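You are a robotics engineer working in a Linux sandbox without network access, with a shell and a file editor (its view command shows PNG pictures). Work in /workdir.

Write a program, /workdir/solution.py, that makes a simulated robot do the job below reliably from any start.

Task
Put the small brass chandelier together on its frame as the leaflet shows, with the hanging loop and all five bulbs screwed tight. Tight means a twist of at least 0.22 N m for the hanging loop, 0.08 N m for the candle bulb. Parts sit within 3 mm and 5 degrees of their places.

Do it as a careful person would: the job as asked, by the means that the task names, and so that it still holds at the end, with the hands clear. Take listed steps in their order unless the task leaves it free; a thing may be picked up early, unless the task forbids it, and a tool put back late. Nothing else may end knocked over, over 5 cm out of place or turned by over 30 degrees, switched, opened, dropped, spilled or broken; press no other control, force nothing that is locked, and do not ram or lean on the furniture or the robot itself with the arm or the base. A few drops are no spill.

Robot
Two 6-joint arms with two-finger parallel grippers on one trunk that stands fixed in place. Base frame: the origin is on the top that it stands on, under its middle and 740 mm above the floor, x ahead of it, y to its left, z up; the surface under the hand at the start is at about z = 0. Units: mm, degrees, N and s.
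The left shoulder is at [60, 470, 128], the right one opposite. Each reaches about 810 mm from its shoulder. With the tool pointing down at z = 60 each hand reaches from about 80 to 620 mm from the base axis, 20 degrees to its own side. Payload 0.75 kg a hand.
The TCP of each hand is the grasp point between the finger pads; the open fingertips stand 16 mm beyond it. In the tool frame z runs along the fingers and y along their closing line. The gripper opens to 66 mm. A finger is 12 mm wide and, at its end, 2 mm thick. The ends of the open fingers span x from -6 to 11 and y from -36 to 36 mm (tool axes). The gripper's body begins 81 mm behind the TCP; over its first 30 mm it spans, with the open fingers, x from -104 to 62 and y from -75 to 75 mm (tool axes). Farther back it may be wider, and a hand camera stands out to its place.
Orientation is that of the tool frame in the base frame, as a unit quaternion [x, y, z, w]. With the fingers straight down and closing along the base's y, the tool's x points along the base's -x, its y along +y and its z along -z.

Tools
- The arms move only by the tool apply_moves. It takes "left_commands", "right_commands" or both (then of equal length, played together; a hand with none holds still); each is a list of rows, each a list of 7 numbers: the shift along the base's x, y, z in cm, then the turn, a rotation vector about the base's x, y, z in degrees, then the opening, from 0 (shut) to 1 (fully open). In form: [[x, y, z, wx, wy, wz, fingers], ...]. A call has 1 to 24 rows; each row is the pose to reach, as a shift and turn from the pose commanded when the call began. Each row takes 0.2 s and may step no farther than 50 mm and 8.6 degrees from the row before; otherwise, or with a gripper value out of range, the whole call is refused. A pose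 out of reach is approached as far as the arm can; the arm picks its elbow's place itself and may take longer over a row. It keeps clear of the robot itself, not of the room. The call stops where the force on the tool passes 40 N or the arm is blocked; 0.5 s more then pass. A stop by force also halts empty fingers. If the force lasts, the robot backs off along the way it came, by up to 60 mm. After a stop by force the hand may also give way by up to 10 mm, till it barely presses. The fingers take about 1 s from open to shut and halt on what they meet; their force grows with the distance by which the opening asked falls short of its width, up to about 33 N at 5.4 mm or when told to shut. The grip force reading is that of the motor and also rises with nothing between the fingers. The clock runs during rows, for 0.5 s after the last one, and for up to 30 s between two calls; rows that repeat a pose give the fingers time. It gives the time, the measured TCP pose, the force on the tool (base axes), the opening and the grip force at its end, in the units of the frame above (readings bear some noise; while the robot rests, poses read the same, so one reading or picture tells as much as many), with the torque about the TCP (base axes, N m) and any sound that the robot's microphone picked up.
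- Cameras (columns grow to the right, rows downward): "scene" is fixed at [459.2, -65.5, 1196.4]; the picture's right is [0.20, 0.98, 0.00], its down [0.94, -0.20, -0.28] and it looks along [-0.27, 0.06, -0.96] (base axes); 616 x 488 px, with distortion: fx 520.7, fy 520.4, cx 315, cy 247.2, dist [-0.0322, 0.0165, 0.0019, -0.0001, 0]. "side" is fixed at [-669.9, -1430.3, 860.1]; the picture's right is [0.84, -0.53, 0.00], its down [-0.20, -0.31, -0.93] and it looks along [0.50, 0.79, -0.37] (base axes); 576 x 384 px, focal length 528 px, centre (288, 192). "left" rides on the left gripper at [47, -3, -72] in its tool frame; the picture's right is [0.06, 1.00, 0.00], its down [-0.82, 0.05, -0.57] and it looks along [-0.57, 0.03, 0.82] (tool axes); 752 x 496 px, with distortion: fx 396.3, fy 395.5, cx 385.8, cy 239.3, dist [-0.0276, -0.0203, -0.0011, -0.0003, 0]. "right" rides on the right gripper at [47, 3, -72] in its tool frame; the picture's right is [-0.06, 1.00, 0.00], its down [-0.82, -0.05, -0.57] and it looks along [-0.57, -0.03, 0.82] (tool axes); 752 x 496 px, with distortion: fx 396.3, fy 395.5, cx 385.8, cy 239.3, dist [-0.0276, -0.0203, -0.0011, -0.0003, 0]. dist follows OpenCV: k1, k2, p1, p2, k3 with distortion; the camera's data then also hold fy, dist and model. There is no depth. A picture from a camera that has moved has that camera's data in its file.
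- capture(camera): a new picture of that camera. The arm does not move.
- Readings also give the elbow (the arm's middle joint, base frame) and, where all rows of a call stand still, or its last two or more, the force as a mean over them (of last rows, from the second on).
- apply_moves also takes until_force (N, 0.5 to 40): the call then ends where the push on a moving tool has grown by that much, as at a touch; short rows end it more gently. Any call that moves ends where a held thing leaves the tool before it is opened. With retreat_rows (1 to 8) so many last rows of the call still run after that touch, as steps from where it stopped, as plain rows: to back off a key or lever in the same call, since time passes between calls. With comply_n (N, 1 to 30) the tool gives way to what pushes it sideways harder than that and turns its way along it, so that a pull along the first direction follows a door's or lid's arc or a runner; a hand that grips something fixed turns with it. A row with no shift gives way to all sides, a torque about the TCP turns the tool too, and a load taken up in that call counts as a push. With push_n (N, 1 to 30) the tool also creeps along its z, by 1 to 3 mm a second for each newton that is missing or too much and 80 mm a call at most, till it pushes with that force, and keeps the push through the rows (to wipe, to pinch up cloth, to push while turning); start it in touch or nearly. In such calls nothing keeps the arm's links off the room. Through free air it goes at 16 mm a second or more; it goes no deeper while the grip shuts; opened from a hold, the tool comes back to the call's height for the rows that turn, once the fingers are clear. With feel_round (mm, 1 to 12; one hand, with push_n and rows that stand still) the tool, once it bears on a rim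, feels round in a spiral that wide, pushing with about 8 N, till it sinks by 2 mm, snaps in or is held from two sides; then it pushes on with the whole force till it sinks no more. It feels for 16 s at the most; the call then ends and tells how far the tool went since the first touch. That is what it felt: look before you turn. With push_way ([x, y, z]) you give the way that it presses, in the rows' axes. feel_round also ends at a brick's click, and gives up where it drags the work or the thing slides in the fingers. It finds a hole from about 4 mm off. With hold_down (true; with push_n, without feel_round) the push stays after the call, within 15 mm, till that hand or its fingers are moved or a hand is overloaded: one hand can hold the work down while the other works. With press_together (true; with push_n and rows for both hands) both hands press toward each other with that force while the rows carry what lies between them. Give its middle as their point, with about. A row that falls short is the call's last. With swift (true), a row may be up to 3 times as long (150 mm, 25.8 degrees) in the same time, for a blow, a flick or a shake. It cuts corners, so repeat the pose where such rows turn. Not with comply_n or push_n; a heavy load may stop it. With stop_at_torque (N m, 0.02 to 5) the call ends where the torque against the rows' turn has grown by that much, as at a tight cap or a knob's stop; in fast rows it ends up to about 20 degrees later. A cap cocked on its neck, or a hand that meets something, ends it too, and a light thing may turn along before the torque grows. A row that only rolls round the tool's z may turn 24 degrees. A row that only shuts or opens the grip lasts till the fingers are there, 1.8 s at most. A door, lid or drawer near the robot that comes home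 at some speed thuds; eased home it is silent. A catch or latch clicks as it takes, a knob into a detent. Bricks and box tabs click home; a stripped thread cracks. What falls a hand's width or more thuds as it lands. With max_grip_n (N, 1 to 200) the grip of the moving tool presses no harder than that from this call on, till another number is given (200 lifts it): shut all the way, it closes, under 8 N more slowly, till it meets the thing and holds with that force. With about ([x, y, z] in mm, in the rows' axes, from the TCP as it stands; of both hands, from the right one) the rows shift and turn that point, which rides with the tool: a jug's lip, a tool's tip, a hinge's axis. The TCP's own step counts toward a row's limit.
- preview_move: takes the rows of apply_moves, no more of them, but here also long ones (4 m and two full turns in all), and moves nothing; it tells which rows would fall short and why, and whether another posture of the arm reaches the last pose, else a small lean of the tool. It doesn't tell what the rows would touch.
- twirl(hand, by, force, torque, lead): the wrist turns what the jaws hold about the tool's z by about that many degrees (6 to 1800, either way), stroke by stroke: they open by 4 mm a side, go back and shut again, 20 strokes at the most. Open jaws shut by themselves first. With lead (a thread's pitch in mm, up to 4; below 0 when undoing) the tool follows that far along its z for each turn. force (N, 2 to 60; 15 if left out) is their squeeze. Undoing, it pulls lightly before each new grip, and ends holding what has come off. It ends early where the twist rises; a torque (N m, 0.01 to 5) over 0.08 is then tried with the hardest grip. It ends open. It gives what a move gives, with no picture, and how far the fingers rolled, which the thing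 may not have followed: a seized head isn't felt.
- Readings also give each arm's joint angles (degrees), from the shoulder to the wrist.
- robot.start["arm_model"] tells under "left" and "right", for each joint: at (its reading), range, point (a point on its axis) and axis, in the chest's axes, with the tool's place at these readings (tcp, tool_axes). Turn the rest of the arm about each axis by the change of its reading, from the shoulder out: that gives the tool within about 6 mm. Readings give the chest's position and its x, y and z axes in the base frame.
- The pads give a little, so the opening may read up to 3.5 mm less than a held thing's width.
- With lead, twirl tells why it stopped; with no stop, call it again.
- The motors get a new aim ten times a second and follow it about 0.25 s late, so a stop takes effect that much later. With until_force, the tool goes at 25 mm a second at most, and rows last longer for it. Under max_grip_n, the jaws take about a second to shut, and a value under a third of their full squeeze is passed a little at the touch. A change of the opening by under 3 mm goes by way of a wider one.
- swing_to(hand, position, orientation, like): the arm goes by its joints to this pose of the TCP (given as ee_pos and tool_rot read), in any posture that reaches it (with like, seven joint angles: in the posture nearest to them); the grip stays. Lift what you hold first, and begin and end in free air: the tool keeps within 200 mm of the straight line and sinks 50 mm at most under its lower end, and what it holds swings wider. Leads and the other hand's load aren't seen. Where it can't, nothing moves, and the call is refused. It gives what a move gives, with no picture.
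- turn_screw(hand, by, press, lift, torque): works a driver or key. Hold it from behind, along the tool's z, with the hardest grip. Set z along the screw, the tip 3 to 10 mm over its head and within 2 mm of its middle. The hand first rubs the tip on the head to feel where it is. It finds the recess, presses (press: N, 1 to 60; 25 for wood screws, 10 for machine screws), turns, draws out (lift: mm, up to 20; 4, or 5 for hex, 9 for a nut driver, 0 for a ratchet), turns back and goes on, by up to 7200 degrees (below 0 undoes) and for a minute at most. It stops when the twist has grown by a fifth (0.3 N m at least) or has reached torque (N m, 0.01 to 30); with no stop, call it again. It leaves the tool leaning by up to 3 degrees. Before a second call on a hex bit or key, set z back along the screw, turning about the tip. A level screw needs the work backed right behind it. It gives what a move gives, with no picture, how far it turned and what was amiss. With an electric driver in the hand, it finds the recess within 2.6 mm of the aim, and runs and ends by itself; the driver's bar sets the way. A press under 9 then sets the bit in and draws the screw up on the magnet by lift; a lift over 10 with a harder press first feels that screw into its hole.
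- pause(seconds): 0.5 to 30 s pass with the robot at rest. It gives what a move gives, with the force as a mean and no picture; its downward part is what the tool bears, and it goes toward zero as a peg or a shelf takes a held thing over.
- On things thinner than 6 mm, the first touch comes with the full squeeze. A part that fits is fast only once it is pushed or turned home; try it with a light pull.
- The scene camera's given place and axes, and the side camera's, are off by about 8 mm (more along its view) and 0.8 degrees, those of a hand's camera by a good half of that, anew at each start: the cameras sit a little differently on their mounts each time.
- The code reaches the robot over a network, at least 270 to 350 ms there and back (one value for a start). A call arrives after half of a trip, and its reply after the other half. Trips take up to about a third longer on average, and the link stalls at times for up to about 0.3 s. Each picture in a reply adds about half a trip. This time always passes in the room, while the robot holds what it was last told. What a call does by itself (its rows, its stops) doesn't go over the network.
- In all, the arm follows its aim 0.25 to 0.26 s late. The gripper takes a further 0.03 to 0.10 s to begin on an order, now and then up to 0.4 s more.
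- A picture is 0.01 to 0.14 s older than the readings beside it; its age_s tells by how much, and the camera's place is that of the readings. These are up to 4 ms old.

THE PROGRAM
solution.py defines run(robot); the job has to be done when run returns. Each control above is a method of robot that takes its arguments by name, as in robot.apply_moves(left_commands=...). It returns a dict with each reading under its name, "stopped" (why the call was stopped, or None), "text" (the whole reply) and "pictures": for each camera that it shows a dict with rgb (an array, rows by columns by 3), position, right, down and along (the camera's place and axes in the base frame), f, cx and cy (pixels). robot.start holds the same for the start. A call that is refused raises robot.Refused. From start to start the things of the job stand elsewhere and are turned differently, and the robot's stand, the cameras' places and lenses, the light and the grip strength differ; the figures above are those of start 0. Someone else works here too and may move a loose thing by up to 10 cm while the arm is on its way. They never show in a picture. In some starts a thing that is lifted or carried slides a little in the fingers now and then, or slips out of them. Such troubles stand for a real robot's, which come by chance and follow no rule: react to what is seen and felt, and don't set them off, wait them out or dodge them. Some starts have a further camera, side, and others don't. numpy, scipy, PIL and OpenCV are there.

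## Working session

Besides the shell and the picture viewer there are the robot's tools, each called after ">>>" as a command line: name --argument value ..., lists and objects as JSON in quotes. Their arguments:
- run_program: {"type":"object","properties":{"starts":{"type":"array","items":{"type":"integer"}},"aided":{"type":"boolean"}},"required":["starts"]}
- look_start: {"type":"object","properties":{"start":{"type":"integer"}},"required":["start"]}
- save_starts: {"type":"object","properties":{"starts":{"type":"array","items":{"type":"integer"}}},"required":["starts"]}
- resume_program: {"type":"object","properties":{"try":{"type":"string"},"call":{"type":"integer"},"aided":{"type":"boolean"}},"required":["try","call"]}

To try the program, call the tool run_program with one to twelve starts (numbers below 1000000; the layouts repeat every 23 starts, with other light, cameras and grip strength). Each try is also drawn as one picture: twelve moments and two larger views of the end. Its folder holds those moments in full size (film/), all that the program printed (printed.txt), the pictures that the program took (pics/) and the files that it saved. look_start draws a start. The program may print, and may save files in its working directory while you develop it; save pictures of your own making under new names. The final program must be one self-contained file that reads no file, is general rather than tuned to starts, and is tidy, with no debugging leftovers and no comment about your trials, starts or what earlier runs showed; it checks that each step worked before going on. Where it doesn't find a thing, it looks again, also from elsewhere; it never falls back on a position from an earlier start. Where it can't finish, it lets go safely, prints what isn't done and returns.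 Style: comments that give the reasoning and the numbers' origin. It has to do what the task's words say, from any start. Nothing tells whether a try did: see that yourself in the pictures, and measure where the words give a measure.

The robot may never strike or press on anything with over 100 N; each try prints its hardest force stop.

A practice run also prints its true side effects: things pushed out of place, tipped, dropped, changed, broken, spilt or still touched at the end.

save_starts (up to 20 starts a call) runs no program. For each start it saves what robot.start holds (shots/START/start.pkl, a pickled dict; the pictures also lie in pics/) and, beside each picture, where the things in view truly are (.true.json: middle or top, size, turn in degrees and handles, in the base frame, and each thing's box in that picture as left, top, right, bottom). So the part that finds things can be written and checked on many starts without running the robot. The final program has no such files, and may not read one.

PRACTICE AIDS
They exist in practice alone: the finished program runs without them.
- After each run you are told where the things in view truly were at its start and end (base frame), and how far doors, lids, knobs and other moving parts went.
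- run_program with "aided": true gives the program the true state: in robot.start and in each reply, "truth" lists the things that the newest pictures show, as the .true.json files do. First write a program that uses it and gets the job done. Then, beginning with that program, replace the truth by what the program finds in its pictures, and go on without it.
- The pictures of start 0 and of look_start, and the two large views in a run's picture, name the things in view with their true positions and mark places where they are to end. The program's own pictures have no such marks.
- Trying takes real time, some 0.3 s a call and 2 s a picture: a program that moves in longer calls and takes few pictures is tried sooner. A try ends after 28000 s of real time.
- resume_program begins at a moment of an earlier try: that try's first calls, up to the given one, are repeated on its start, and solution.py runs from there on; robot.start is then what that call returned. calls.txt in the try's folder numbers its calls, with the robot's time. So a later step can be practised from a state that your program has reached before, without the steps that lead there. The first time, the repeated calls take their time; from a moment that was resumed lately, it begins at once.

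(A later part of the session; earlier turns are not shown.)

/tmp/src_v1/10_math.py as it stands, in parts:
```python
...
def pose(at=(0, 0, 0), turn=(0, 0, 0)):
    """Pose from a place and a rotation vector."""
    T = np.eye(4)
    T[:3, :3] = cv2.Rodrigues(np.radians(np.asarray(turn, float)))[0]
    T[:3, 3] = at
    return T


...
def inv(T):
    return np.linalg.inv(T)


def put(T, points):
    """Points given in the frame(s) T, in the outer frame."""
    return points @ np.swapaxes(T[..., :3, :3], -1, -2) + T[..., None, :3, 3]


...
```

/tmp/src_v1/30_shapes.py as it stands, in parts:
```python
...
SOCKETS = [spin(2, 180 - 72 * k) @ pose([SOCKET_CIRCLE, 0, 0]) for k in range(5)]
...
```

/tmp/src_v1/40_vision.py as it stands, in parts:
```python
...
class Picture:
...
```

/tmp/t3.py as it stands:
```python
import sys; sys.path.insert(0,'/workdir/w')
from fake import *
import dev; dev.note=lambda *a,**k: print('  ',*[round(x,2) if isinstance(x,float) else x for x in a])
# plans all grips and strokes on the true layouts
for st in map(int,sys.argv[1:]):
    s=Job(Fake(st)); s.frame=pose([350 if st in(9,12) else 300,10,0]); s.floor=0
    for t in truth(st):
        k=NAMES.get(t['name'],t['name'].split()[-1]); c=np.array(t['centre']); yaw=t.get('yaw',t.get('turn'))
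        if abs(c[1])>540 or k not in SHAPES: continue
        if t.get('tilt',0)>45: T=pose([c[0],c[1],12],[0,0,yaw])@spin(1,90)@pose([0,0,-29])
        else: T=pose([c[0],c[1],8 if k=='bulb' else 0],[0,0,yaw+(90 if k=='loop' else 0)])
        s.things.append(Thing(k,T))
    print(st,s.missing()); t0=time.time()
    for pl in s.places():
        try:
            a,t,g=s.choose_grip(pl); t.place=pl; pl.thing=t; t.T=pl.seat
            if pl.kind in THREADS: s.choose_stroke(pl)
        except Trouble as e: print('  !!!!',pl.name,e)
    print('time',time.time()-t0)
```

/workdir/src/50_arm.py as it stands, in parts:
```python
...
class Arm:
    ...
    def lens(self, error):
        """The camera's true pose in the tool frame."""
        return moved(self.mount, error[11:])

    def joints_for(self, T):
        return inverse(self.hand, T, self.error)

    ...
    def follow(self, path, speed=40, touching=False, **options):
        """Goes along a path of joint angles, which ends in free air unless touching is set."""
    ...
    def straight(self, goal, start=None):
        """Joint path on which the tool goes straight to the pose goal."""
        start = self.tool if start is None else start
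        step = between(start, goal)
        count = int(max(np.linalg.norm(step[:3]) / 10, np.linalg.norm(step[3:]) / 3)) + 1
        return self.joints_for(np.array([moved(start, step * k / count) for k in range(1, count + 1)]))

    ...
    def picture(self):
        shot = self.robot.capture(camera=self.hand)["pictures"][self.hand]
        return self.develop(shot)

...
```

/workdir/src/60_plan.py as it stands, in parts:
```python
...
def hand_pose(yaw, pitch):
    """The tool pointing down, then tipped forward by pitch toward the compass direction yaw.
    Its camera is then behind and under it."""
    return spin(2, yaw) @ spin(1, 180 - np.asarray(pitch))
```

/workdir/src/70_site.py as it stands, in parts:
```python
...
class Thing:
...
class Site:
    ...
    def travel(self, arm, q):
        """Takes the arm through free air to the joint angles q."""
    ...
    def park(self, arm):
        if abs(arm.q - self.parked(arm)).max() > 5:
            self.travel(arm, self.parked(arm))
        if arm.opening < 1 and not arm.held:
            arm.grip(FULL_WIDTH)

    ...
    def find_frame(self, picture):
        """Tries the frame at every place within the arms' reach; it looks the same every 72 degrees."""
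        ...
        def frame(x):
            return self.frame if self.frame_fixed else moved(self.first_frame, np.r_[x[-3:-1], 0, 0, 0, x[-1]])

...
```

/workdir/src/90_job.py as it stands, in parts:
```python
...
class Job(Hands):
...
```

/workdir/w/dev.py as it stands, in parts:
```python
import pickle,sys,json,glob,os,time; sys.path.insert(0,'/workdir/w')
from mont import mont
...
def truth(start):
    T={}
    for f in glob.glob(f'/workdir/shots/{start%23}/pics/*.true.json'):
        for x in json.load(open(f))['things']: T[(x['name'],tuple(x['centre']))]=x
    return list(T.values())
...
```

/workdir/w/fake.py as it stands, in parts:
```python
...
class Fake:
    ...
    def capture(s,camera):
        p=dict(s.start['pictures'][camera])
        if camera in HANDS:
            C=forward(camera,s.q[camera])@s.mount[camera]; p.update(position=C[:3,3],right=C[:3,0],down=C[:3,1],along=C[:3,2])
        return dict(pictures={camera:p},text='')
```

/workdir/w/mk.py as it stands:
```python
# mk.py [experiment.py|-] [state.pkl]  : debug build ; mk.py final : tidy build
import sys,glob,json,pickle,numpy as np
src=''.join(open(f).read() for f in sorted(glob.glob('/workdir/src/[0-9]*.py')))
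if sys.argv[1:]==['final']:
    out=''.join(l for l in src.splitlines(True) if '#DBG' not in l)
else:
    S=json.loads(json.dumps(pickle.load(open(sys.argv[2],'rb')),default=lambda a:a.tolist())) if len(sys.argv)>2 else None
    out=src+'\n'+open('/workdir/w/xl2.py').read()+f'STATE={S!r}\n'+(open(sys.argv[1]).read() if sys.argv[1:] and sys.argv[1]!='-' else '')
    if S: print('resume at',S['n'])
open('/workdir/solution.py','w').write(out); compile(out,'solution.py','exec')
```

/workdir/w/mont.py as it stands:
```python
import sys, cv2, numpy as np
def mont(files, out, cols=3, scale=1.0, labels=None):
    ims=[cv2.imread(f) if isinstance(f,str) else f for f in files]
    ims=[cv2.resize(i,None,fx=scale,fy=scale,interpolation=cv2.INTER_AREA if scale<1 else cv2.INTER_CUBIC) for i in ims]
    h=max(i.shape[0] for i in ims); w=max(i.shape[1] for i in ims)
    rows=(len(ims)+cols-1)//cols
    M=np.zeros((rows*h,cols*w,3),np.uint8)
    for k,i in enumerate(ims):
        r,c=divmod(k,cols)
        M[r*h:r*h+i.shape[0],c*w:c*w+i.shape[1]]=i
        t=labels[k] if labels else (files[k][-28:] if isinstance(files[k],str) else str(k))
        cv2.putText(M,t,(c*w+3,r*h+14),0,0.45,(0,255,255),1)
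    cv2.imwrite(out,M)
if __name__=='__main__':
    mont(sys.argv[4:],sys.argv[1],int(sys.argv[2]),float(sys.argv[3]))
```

View /tmp/a.png

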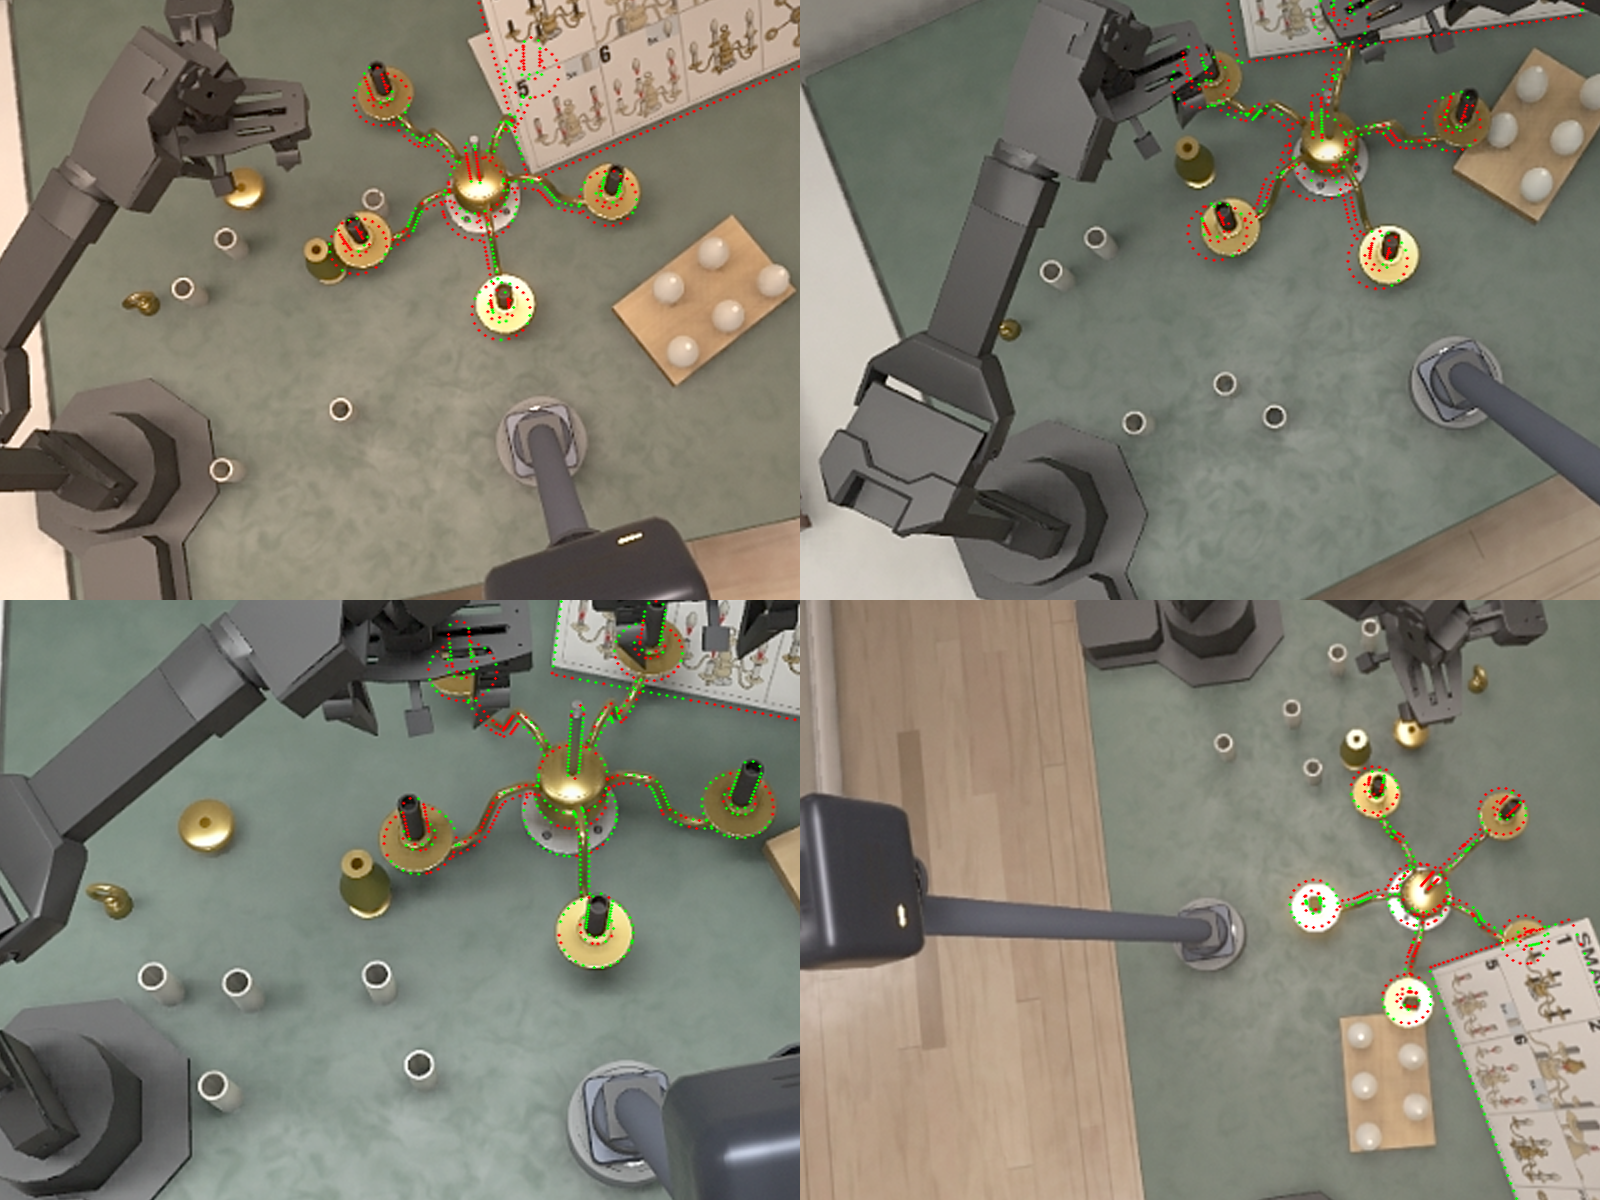

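```bash
cd /workdir; python3 w/mont.py /tmp/a.png 2 1 shots/15/pics/000_right.png shots/15/pics/000_left.png shots/7/pics/000_left.png shots/17/pics/000_left.png shots/13/pics/000_left.png shots/22/pics/000_left.png; cat shots/15/pics/000_scene.true.json | head -c 1500
```

```text
{"time_s": 0.0, "things": [{"name": "brass column", "centre": [253.0, 203.0, 41.0], "size": [47.0, 47.0, 82.0], "yaw": -89.0, "tilt": 0, "foot_top_z": [0.0, 82.0], "box": [202, 219, 223, 241]}, {"name": "brass crown", "centre": [362.0, 287.0, 12.0], "size": [54.0, 54.0, 24.0], "yaw": -102.0, "tilt": 0, "foot_top_z": [0.0, 24.0], "box": [161, 184, 182, 205]}, {"name": "candle sleeve", "centre": [38.0, 347.0, 29.0], "size": [24.0, 24.0, 57.0], "yaw": -53.0, "tilt": 0, "foot_top_z": [0.0, 57.0], "box": [155, 329, 173, 341]}, {"name": "candle sleeve", "centre": [77.0, 209.0, 29.0], "size": [24.0, 24.0, 57.0], "yaw": -119.0, "tilt": 0, "foot_top_z": [0.0, 57.0], "box": [215, 299, 230, 312]}, {"name": "candle sleeve", "centre": [306.0, 134.0, 29.0], "size": [24.0, 24.0, 57.0], "yaw": -66.0, "tilt": 0, "foot_top_z": [0.0, 57.0], "box": [232, 195, 245, 211]}, {"name": "candle sleeve", "centre": [246.0, 362.0, 29.0], "size": [24.0, 24.0, 57.0], "yaw": -89.0, "tilt": 0, "foot_top_z": [0.0, 57.0], "box": [136, 239, 154, 254]}, {"name": "candle sleeve", "centre": [294.0, 306.0, 29.0], "size": [24.0, 24.0, 57.0], "yaw": -107.0, "tilt": 0, "foot_top_z": [0.0, 57.0], "box": [157, 214, 175, 230]}, {"name": "hanging loop", "centre": [249.0, 420.0, 27.0], "size": [40.0, 27.0, 54.0], "yaw": -76.0, "tilt": 0, "foot_top_z": [0.0, 54.0], "box": [111, 245, 130, 258]}, {"name": "candle bulb", "centre": [65.0, -173.0, 52.0], "size": [34.0, 34.0, 88.0], "yaw": -64.0, "tilt": 0, "foot_top_z": [8.0, 96.
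```

View /tmp/a.png

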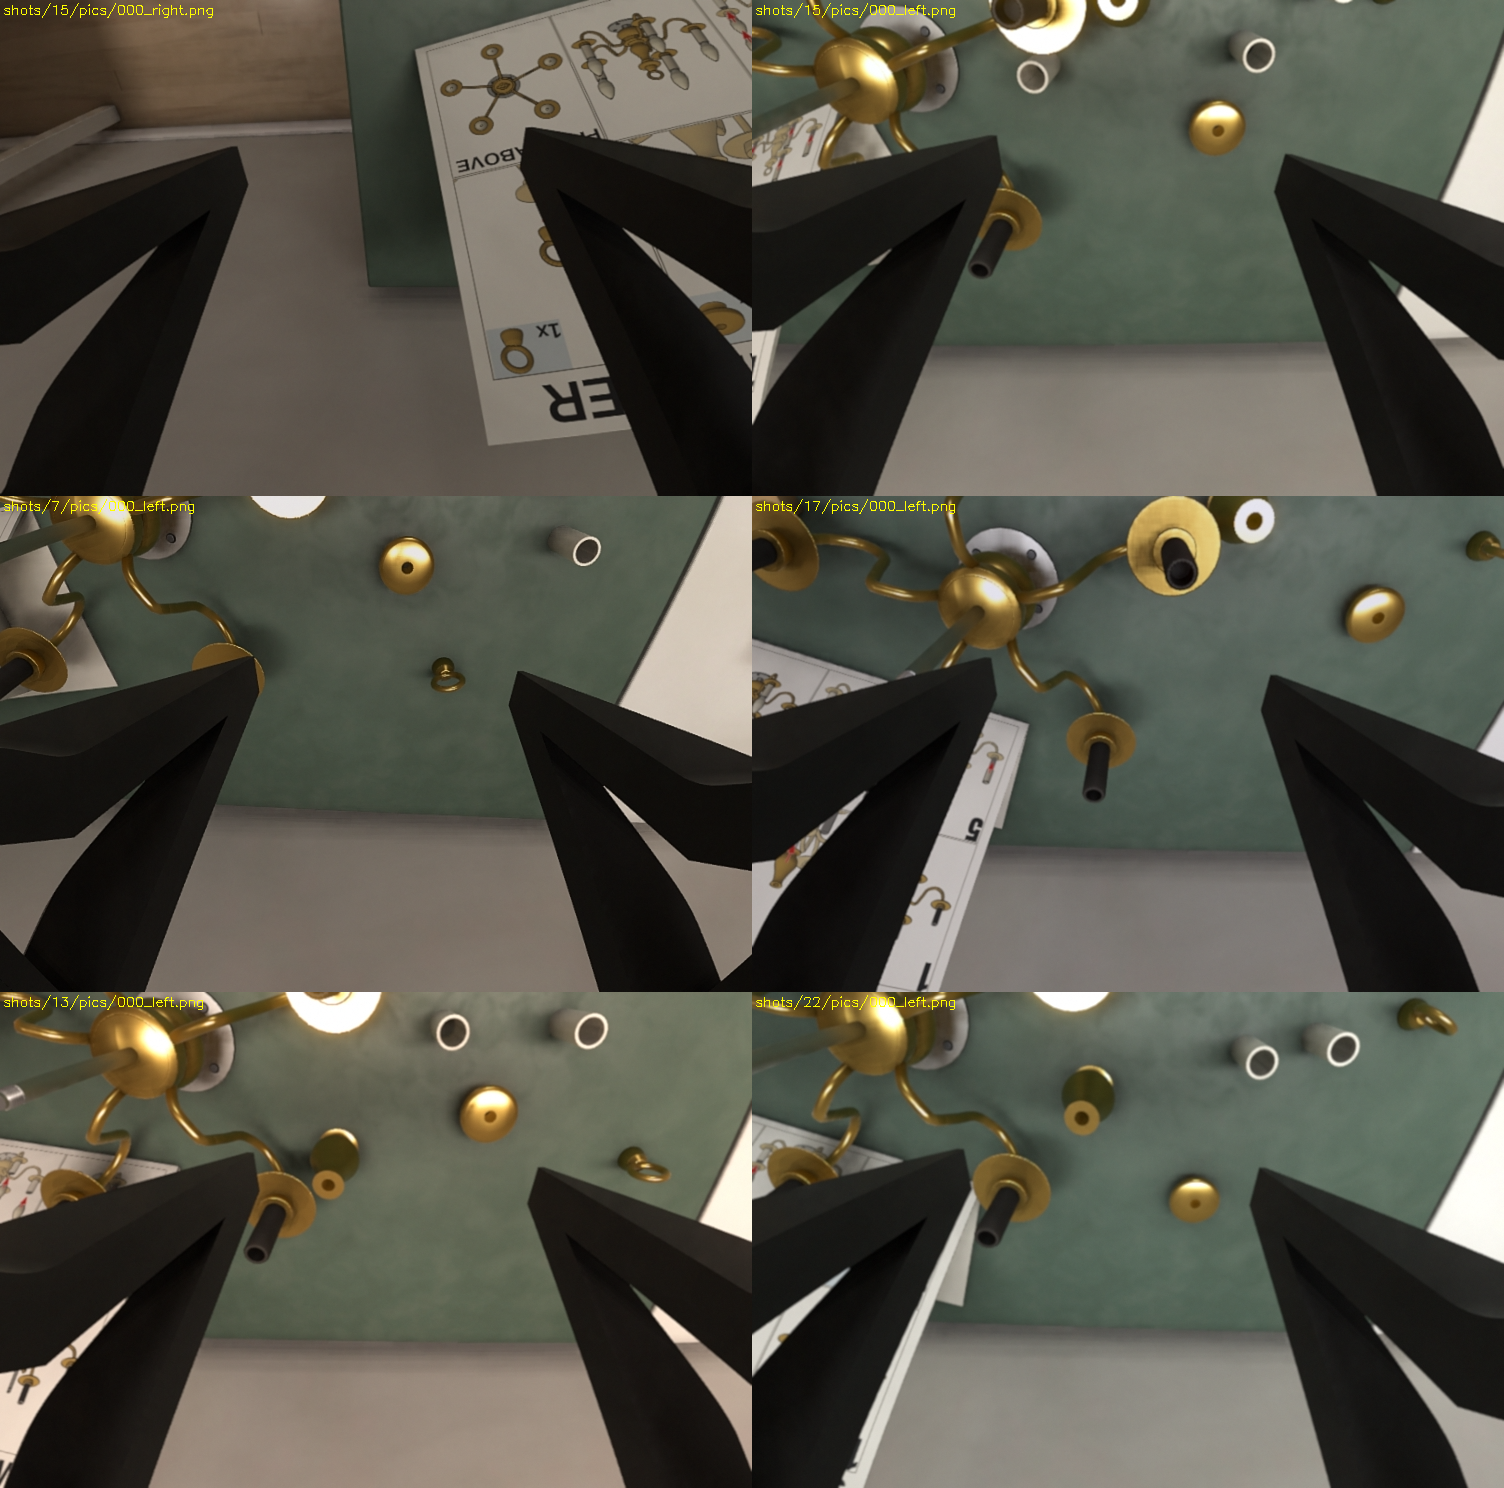

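```bash
cd /workdir; python3 - <<'E'
import sys; sys.path.insert(0,'/workdir/w')
from dev import *
for st in range(23):
    t=[t for t in truth(st) if t['name']=='leaflet' and abs(t['centre'][1])<540][0]
    T=pose([*t['centre'][:2],0],[0,0,t['yaw']]); F=pose([350 if st in(9,12) else 300,10,0]); s=''
    for k in (3,2):
        p=put(inv(T),(F@SOCKETS[k])[None,:3,3])[0]
        s+=f' k{k}: along {p[0]:.0f} in front of sheet at z=93,151,226: '+' '.join(f'{(-96+134*z/263)-p[1]:.0f}' for z in (93,151,226))
    print(st,s)
E
cat > w/x13.py <<'E'
def xrun(robot):
    s=Job(robot); L,R=s.arms; s.floor=265
    scene=Picture(robot.start['pictures']['scene']); s.frame=s.first_frame=s.find_frame(scene)
    t=[t for t in robot.start['truth'] if t['name']=='leaflet' and abs(t['centre'][1])<540][0]
    T=pose([*t['centre'][:2],0],[0,0,t['yaw']]); s.things.append(Thing('leaflet',T))
    s.park(R); s.park(L); s.floor=100
    k3=(s.frame@SOCKETS[3])[:3,3]
    for yaw,d in ((-80,230),(-50,200),(-110,250)):
        try:
            U=hand_pose(yaw,35); C=U@L.lens(L.error); U[:3,3]=k3+[0,0,150]-C[:3,2]*d-C[:3,3]
            s.travel(L,L.joints_for(U)); L.picture()
        except Trouble as e: print(e)
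    s.park(L)
    # a light touch on the sheet's upper middle
    P=put(T,np.array([[-60,-96+134*200/263,200.]]))[0]; U=pose(P)@hand_pose(t['yaw']+90,50)
    s.travel(R,R.joints_for(U@pose([0,0,-70]))); R.picture()
    for z in (-30,-15,0,15,30):
        st=R.follow(R.straight(U@pose([0,0,z])),speed=5,touching=True,until_force=8); print(z,st,(inv(U)@R.tool)[:3,3],R.force)
        if st: break
    R.picture(); R.follow(R.straight(U@pose([0,0,-70])),speed=10); s.park(R); robot.capture(camera='scene')
E
python3 w/mk.py w/x13.py
```

```text
0  k3: along -209 in front of sheet at z=93,151,226: 79 108 146 k2: along -383 in front of sheet at z=93,151,226: 79 108 146
1  k3: along -182 in front of sheet at z=93,151,226: 79 109 147 k2: along -356 in front of sheet at z=93,151,226: 85 115 153
2  k3: along -168 in front of sheet at z=93,151,226: 76 105 144 k2: along -341 in front of sheet at z=93,151,226: 94 124 162
3  k3: along -217 in front of sheet at z=93,151,226: 61 91 129 k2: along -391 in front of sheet at z=93,151,226: 52 82 120
4  k3: along -194 in front of sheet at z=93,151,226: 81 111 149 k2: along -366 in front of sheet at z=93,151,226: 102 132 170
5  k3: along -167 in front of sheet at z=93,151,226: 92 122 160 k2: along -339 in front of sheet at z=93,151,226: 116 146 184
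6  k3: along -221 in front of sheet at z=93,151,226: 41 70 109 k2: along -395 in front of sheet at z=93,151,226: 38 67 106
7  k3: along -202 in front of sheet at z=93,151,226: -75 -45 -7 k2: along -372 in front of sheet at z=93,151,226: -111 -82 -43
8  k3: along -178 in front of sheet at z=93,151,226: 65 95 133 k2: along -352 in front of sheet at z=93,151,226: 53 83 121
9  k3: along -213 in front of sheet at z=93,151,226: 41 71 109 k2: along -387 in front of sheet at z=93,151,226: 38 67 106
10  k3: along -172 in front of sheet at z=93,151,226: 82 111 149 k2: along -346 in front of sheet at z=93,151,226: 85 114 152
11  k3: along -146 in front of sheet at z=93,151,226: 70 100 138 k2: along -318 in front of sheet at z=93,151,226: 94 124 162
12  k3: along -117 in front of sheet at z=93,151,226: 78 107 145 k2: along -291 in front of sheet at z=93,151,226: 81 110 149
13  k3: along -155 in front of sheet at z=93,151,226: 38 68 106 k2: along -327 in front of sheet at z=93,151,226: 65 95 133
14  k3: along -135 in front of sheet at z=93,151,226: 72 101 139 k2: along -309 in front of sheet at z=93,151,226: 63 92 130
15  k3: along -163 in front of sheet at z=93,151,226: -48 -19 20 k2: along -333 in front of sheet at z=93,151,226: -87 -58 -19
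16  k3: along -139 in front of sheet at z=93,151,226: 80 109 148 k2: along -310 in front of sheet at z=93,151,226: 107 137 175
17  k3: along -119 in front of sheet at z=93,151,226: 52 81 120 k2: along -283 in front of sheet at z=93,151,226: 108 138 176
18  k3: along -208 in front of sheet at z=93,151,226: 52 82 120 k2: along -382 in front of sheet at z=93,151,226: 58 88 126
19  k3: along -188 in front of sheet at z=93,151,226: 80 110 148 k2: along -362 in front of sheet at z=93,151,226: 77 107 145
20  k3: along -164 in front of sheet at z=93,151,226: 92 121 160 k2: along -336 in front of sheet at z=93,151,226: 116 146 184
21  k3: along -215 in front of sheet at z=93,151,226: 81 111 149 k2: along -389 in front of sheet at z=93,151,226: 75 105 143
22  k3: along -86 in front of sheet at z=93,151,226: 48 77 116 k2: along -252 in front of sheet at z=93,151,226: 99 128 167
```

>>> run_program --starts '[15,7]' --aided true

```text
start 15: the program ran to its end; ended at 41 s after 19 calls; force stops 0; side effects: none; picture: runs/028_start15/film.png
truly, at the start (base frame, mm): brass column middle [253.0, 203.0, 41.0], turned -89.0 degrees; brass crown middle [362.0, 287.0, 12.0], turned -102.0 degrees; candle sleeve middle [38.0, 347.0, 29.0], turned -53.0 degrees; candle sleeve middle [77.0, 209.0, 29.0], turned -119.0 degrees; candle sleeve middle [306.0, 134.0, 29.0], turned -66.0 degrees; candle sleeve middle [246.0, 362.0, 29.0], turned -89.0 degrees; candle sleeve middle [294.0, 306.0, 29.0], turned -107.0 degrees; hanging loop middle [249.0, 420.0, 27.0], turned -76.0 degrees; candle bulb middle [65.0, -173.0, 52.0], turned -64.0 degrees; candle bulb middle [94.0, -232.0, 52.0], turned -64.0 degrees; candle bulb middle [124.0, -291.0, 52.0],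 turned -64.0 degrees; candle bulb middle [139.0, -173.0, 52.0], turned -64.0 degrees; candle bulb middle [168.0, -232.0, 52.0], turned -64.0 degrees; leaflet middle [457.0, -236.0, 133.0], turned -77.0 degrees
truly, at the end (base frame, mm): brass column middle [253.0, 203.0, 41.0], turned -89.0 degrees; brass crown middle [362.0, 287.0, 12.0], turned -102.0 degrees; candle sleeve middle [38.0, 347.0, 29.0], turned -53.0 degrees; candle sleeve middle [77.0, 209.0, 29.0], turned -119.0 degrees; candle sleeve middle [306.0, 134.0, 29.0], turned -66.0 degrees; candle sleeve middle [246.0, 362.0, 29.0], turned -89.0 degrees; candle sleeve middle [294.0, 306.0, 29.0], turned -107.0 degrees; hanging loop middle [249.0, 420.0, 27.0], turned -76.0 degrees; candle bulb middle [65.0, -173.0, 52.0], turned -64.0 degrees; candle bulb middle [94.0, -232.0, 52.0], turned -64.0 degrees; candle bulb middle [124.0, -291.0, 52.0], turned -64.0 degrees; candle bulb middle [139.0, -173.0, 52.0], turned -64.0 degrees; candle bulb middle [168.0, -232.0, 52.0], turned -64.0 degrees; leaflet middle [472.0, -231.0, 133.0], turned -71.0 degrees; bulb holder middle [124.0, -217.0, 11.0], turned -64.0 degrees
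-30 None [  0.9   0.9 -29.1] [-2.6 -2.6 -0.6]
-15 None [  0.8   0.8 -14.5] [-2.2 -1.3 -1.5]
  STOP 14 stopped in row 5 (right hand): the force on the tool changed by as much as was asked; the commanded pose now lies on the row's line, as far along as the tool got
0 stopped in row 5 (right hand): the force on the tool changed by as much as was asked; the commanded pose now lies on the row's line, as far along as the tool got [-2.3  4.5 -5.1] [-2.6 -2.3  1.4]
cpu 7 calls 19

start 7: the program ran to its end; ended at 40 s after 20 calls; force stops 0; side effects: none; picture: runs/028_start7/film.png
truly, at the start (base frame, mm): brass column middle [239.0, 231.0, 41.0], turned -96.0 degrees; brass crown middle [324.0, 252.0, 12.0], turned -70.0 degrees; candle sleeve middle [57.0, 260.0, 29.0], turned -63.0 degrees; candle sleeve middle [285.0, 398.0, 29.0], turned -62.0 degrees; candle sleeve middle [175.0, 207.0, 29.0], turned -106.0 degrees; candle sleeve middle [233.0, 368.0, 29.0], turned -73.0 degrees; candle sleeve middle [158.0, 296.0, 29.0], turned -54.0 degrees; hanging loop middle [433.0, 312.0, 27.0], turned -72.0 degrees; candle bulb middle [186.0, -165.0, 52.0], turned -94.0 degrees; candle bulb middle [182.0, -231.0, 52.0], turned -94.0 degrees; candle bulb middle [178.0, -296.0, 52.0], turned -94.0 degrees; candle bulb middle [250.0, -202.0, 52.0], turned -94.0 degrees; candle bulb middle [246.0, -268.0, 52.0], turned -94.0 degrees; leaflet middle [436.0, -280.0, 133.0], turned -78.0 degrees; bulb holder middle [215.0, -233.0, 11.0], turned -94.0 degrees
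truly, at the end (base frame, mm): brass column middle [239.0, 231.0, 41.0], turned -96.0 degrees; brass crown middle [324.0, 252.0, 12.0], turned -70.0 degrees; candle sleeve middle [57.0, 260.0, 29.0], turned -63.0 degrees; candle sleeve middle [285.0, 398.0, 29.0], turned -62.0 degrees; candle sleeve middle [175.0, 207.0, 29.0], turned -106.0 degrees; candle sleeve middle [233.0, 368.0, 29.0], turned -73.0 degrees; candle sleeve middle [158.0, 296.0, 29.0], turned -54.0 degrees; hanging loop middle [433.0, 312.0, 27.0], turned -72.0 degrees; candle bulb middle [186.0, -165.0, 52.0], turned -94.0 degrees; candle bulb middle [182.0, -231.0, 52.0], turned -94.0 degrees; candle bulb middle [178.0, -296.0, 52.0], turned -94.0 degrees; candle bulb middle [250.0, -202.0, 52.0], turned -94.0 degrees; candle bulb middle [246.0, -268.0, 52.0], turned -94.0 degrees; leaflet middle [453.0, -274.0, 133.0], turned -80.0 degrees; bulb holder middle [215.0, -233.0, 11.0], turned -94.0 degrees; tall side middle [270.0, 724.0, 51.0], turned 0.0 degrees
-30 None [  2.    0.6 -29. ] [-2.4 -2.   0.2]
-15 None [  2.1  -0.9 -14.3] [-1.5 -0.6 -0.1]
0 None [-2.2  1.  -2.1] [-4.7 -1.8  4.3]
  STOP 15 stopped in row 3 (right hand): the force on the tool changed by as much as was asked; the commanded pose now lies on the row's line, as far along as the tool got
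15 stopped in row 3 (right hand): the force on the tool changed by as much as was asked; the commanded pose now lies on the row's line, as far along as the tool got [-1.2  0.2  3.6] [ 1.   0.9 -0.3]
cpu 5 calls 20
```

```bash
cd /workdir; ls runs/028_start15/pics/*.png runs/028_start7/pics/*.png | tr '\n' ' '; python3 w/mont.py /tmp/a.png 3 0.8 $(ls runs/028_start15/pics/*.png | grep -v 000_) $(ls runs/028_start7/pics/*.png | grep -v 000_)
```

```text
runs/028_start15/pics/000_left.png runs/028_start15/pics/000_right.png runs/028_start15/pics/000_scene.png runs/028_start15/pics/000_side.png runs/028_start15/pics/006_left.png runs/028_start15/pics/008_left.png runs/028_start15/pics/011_left.png runs/028_start15/pics/015_right.png runs/028_start15/pics/021_right.png runs/028_start15/pics/025_scene.png runs/028_start7/pics/000_left.png runs/028_start7/pics/000_right.png runs/028_start7/pics/000_scene.png runs/028_start7/pics/000_side.png runs/028_start7/pics/006_left.png runs/028_start7/pics/008_left.png runs/028_start7/pics/011_left.png runs/028_start7/pics/015_right.png runs/028_start7/pics/022_right.png runs/028_start7/pics/026_scene.png 
```

View /tmp/a.png

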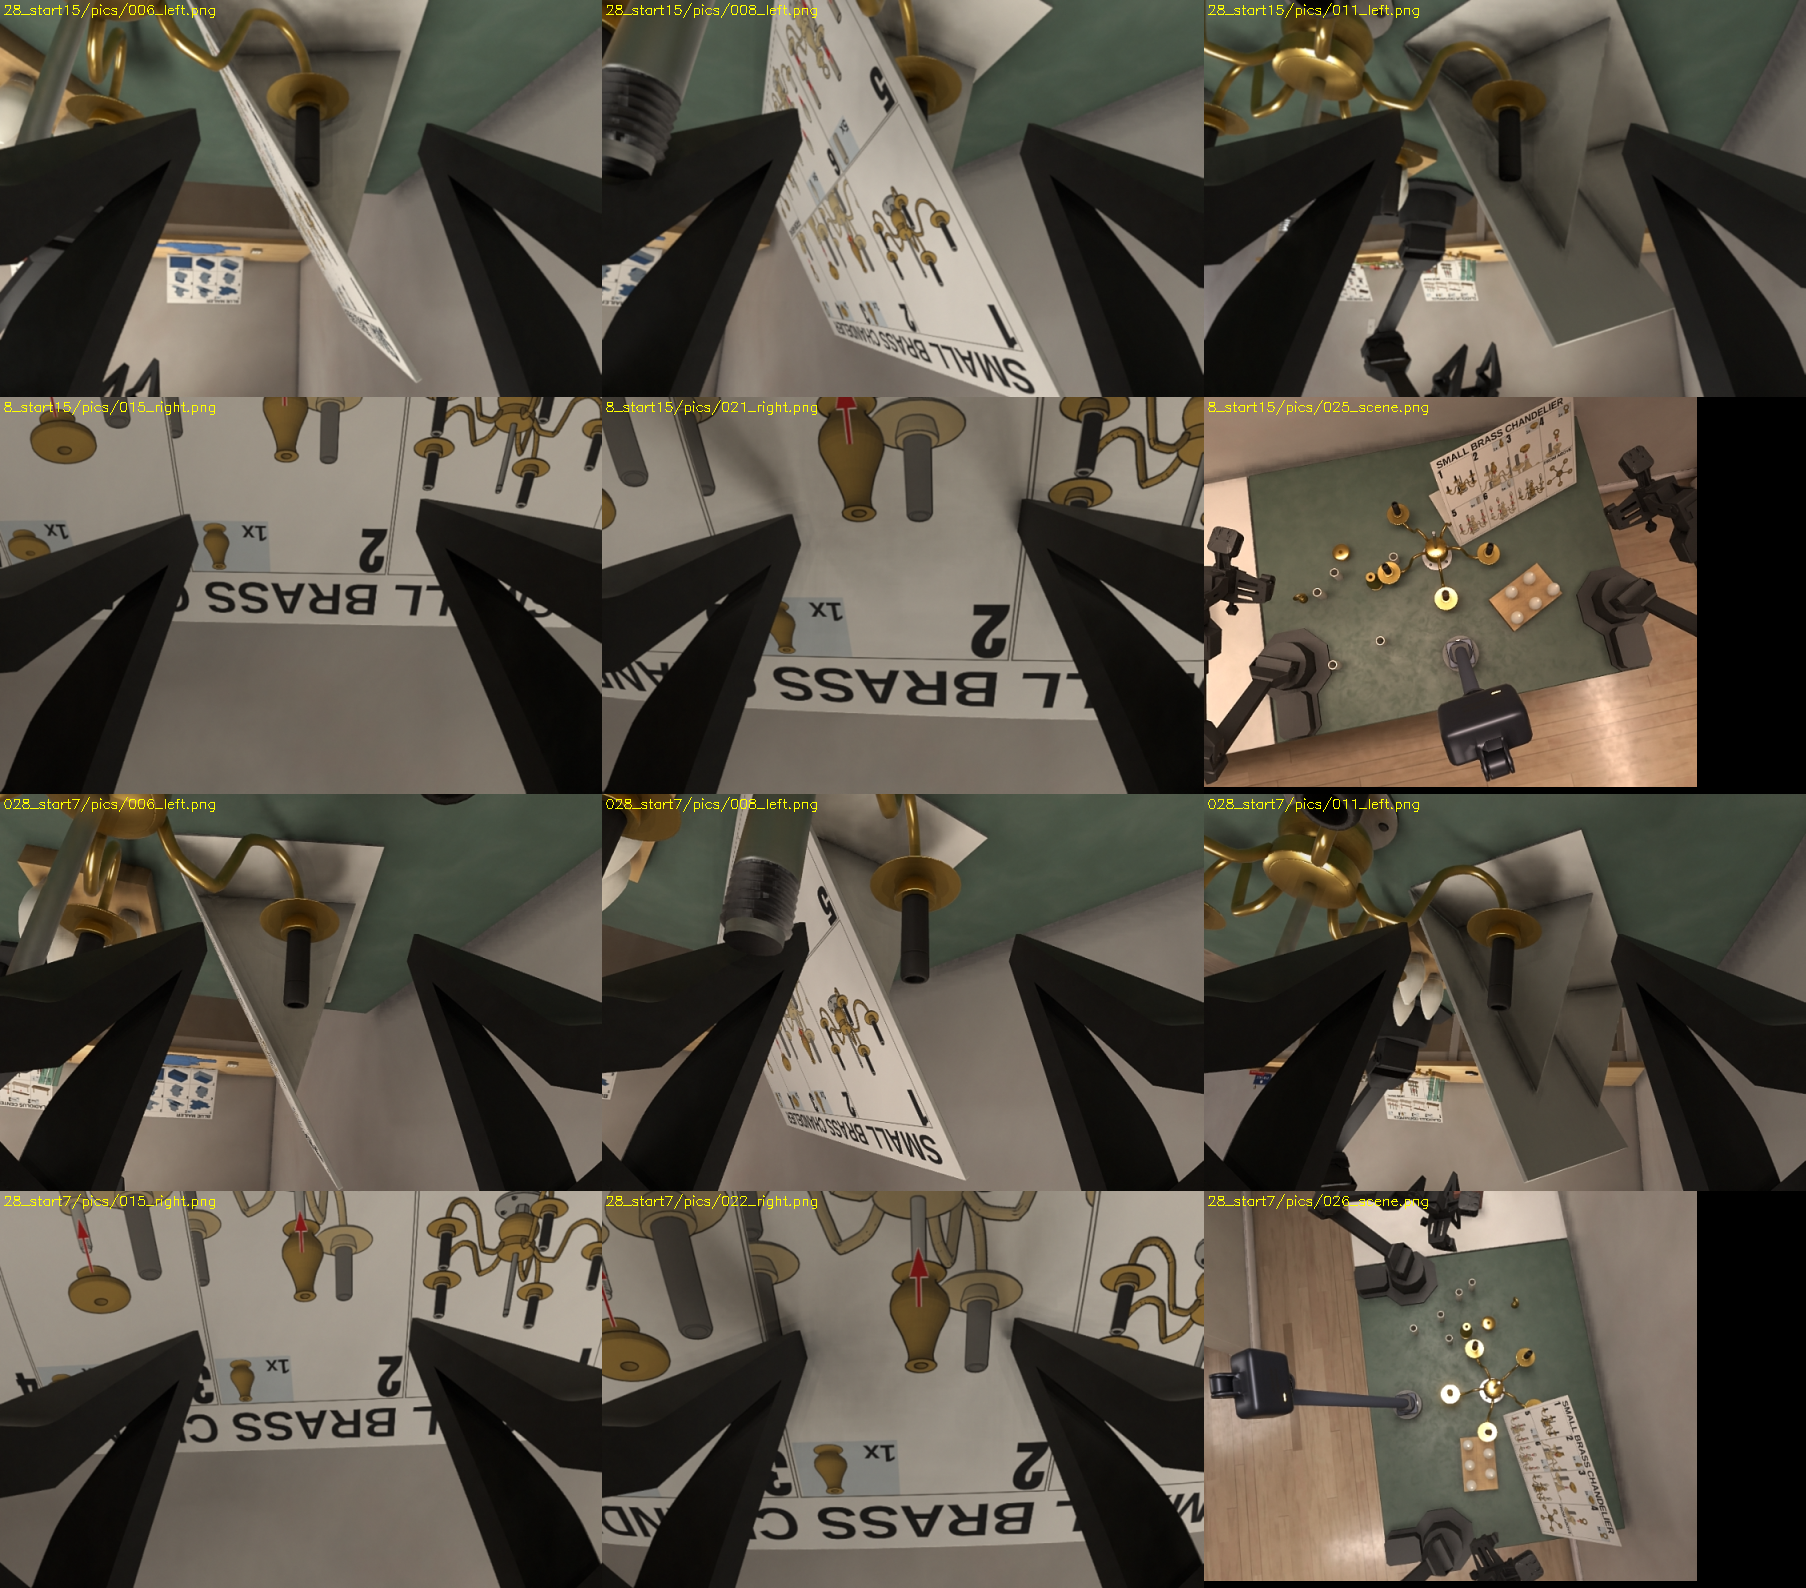

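```bash
cd /workdir; export OMP_NUM_THREADS=1; (python3 /tmp/t3.py 13 17 22 6 9 18 12 3 > /tmp/p1.txt 2>&1 &); timeout 560 python3 /tmp/t3.py 1 2 5 14 21 7 4 8 > /tmp/p2.txt 2>&1; sleep 5; cat /tmp/p1.txt /tmp/p2.txt | awk '/^[0-9]/||/!!!!/||/Error/ {print; next} /GRIP/ && $NF<34 {print} /stroke/ && $2<140 {print}'
```

```text
13 {}
17 {}
   GRIP hanging loop left [253. 431.   0.] up 1.0 pitch -40.0 depth 1.0 score 28.82
   GRIP sleeve 4 left [164. 384.   0.] up 1.0 pitch -15.0 depth 6.0 score 32.31
   GRIP sleeve 5 left [ 64. 335.   0.] up 1.0 pitch -15.0 depth 6.0 score 31.57
22 {}
6 {}
9 {}
   GRIP hanging loop left [266. 457.   0.] up 1.0 pitch -40.0 depth 1.0 score 26.09
   GRIP bulb 1 right [ 245. -285.    8.] up 1.0 pitch 55.0 depth 6.0 score 27.38
18 {}
12 {}
   GRIP bulb 1 right [ 299. -314.    8.] up 1.0 pitch 55.0 depth 6.0 score 27.38
3 {}
1 {}
   GRIP sleeve 5 left [142. 363.   0.] up 1.0 pitch -15.0 depth 6.0 score 31.97
2 {}
   GRIP hanging loop left [187. 468.   0.] up 1.0 pitch -20.0 depth 6.0 score 9.38
5 {}
   GRIP hanging loop left [231. 441.   0.] up 1.0 pitch 20.0 depth 1.0 score 32.08
   GRIP sleeve 5 left [295. 133.   0.] up 1.0 pitch 25.0 depth 6.0 score 33.51
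14 {}
21 {}
   GRIP hanging loop left [247. 447.   0.] up 1.0 pitch -45.0 depth 1.0 score 28.89
7 {}
  !!!! sleeve 1 neither hand finds a grip on the sleeve
  !!!! bulb 3 neither hand finds a grip on the bulb
4 {}
8 {}
   GRIP hanging loop left [255. 425.   0.] up 1.0 pitch -40.0 depth 1.0 score 28.82
```

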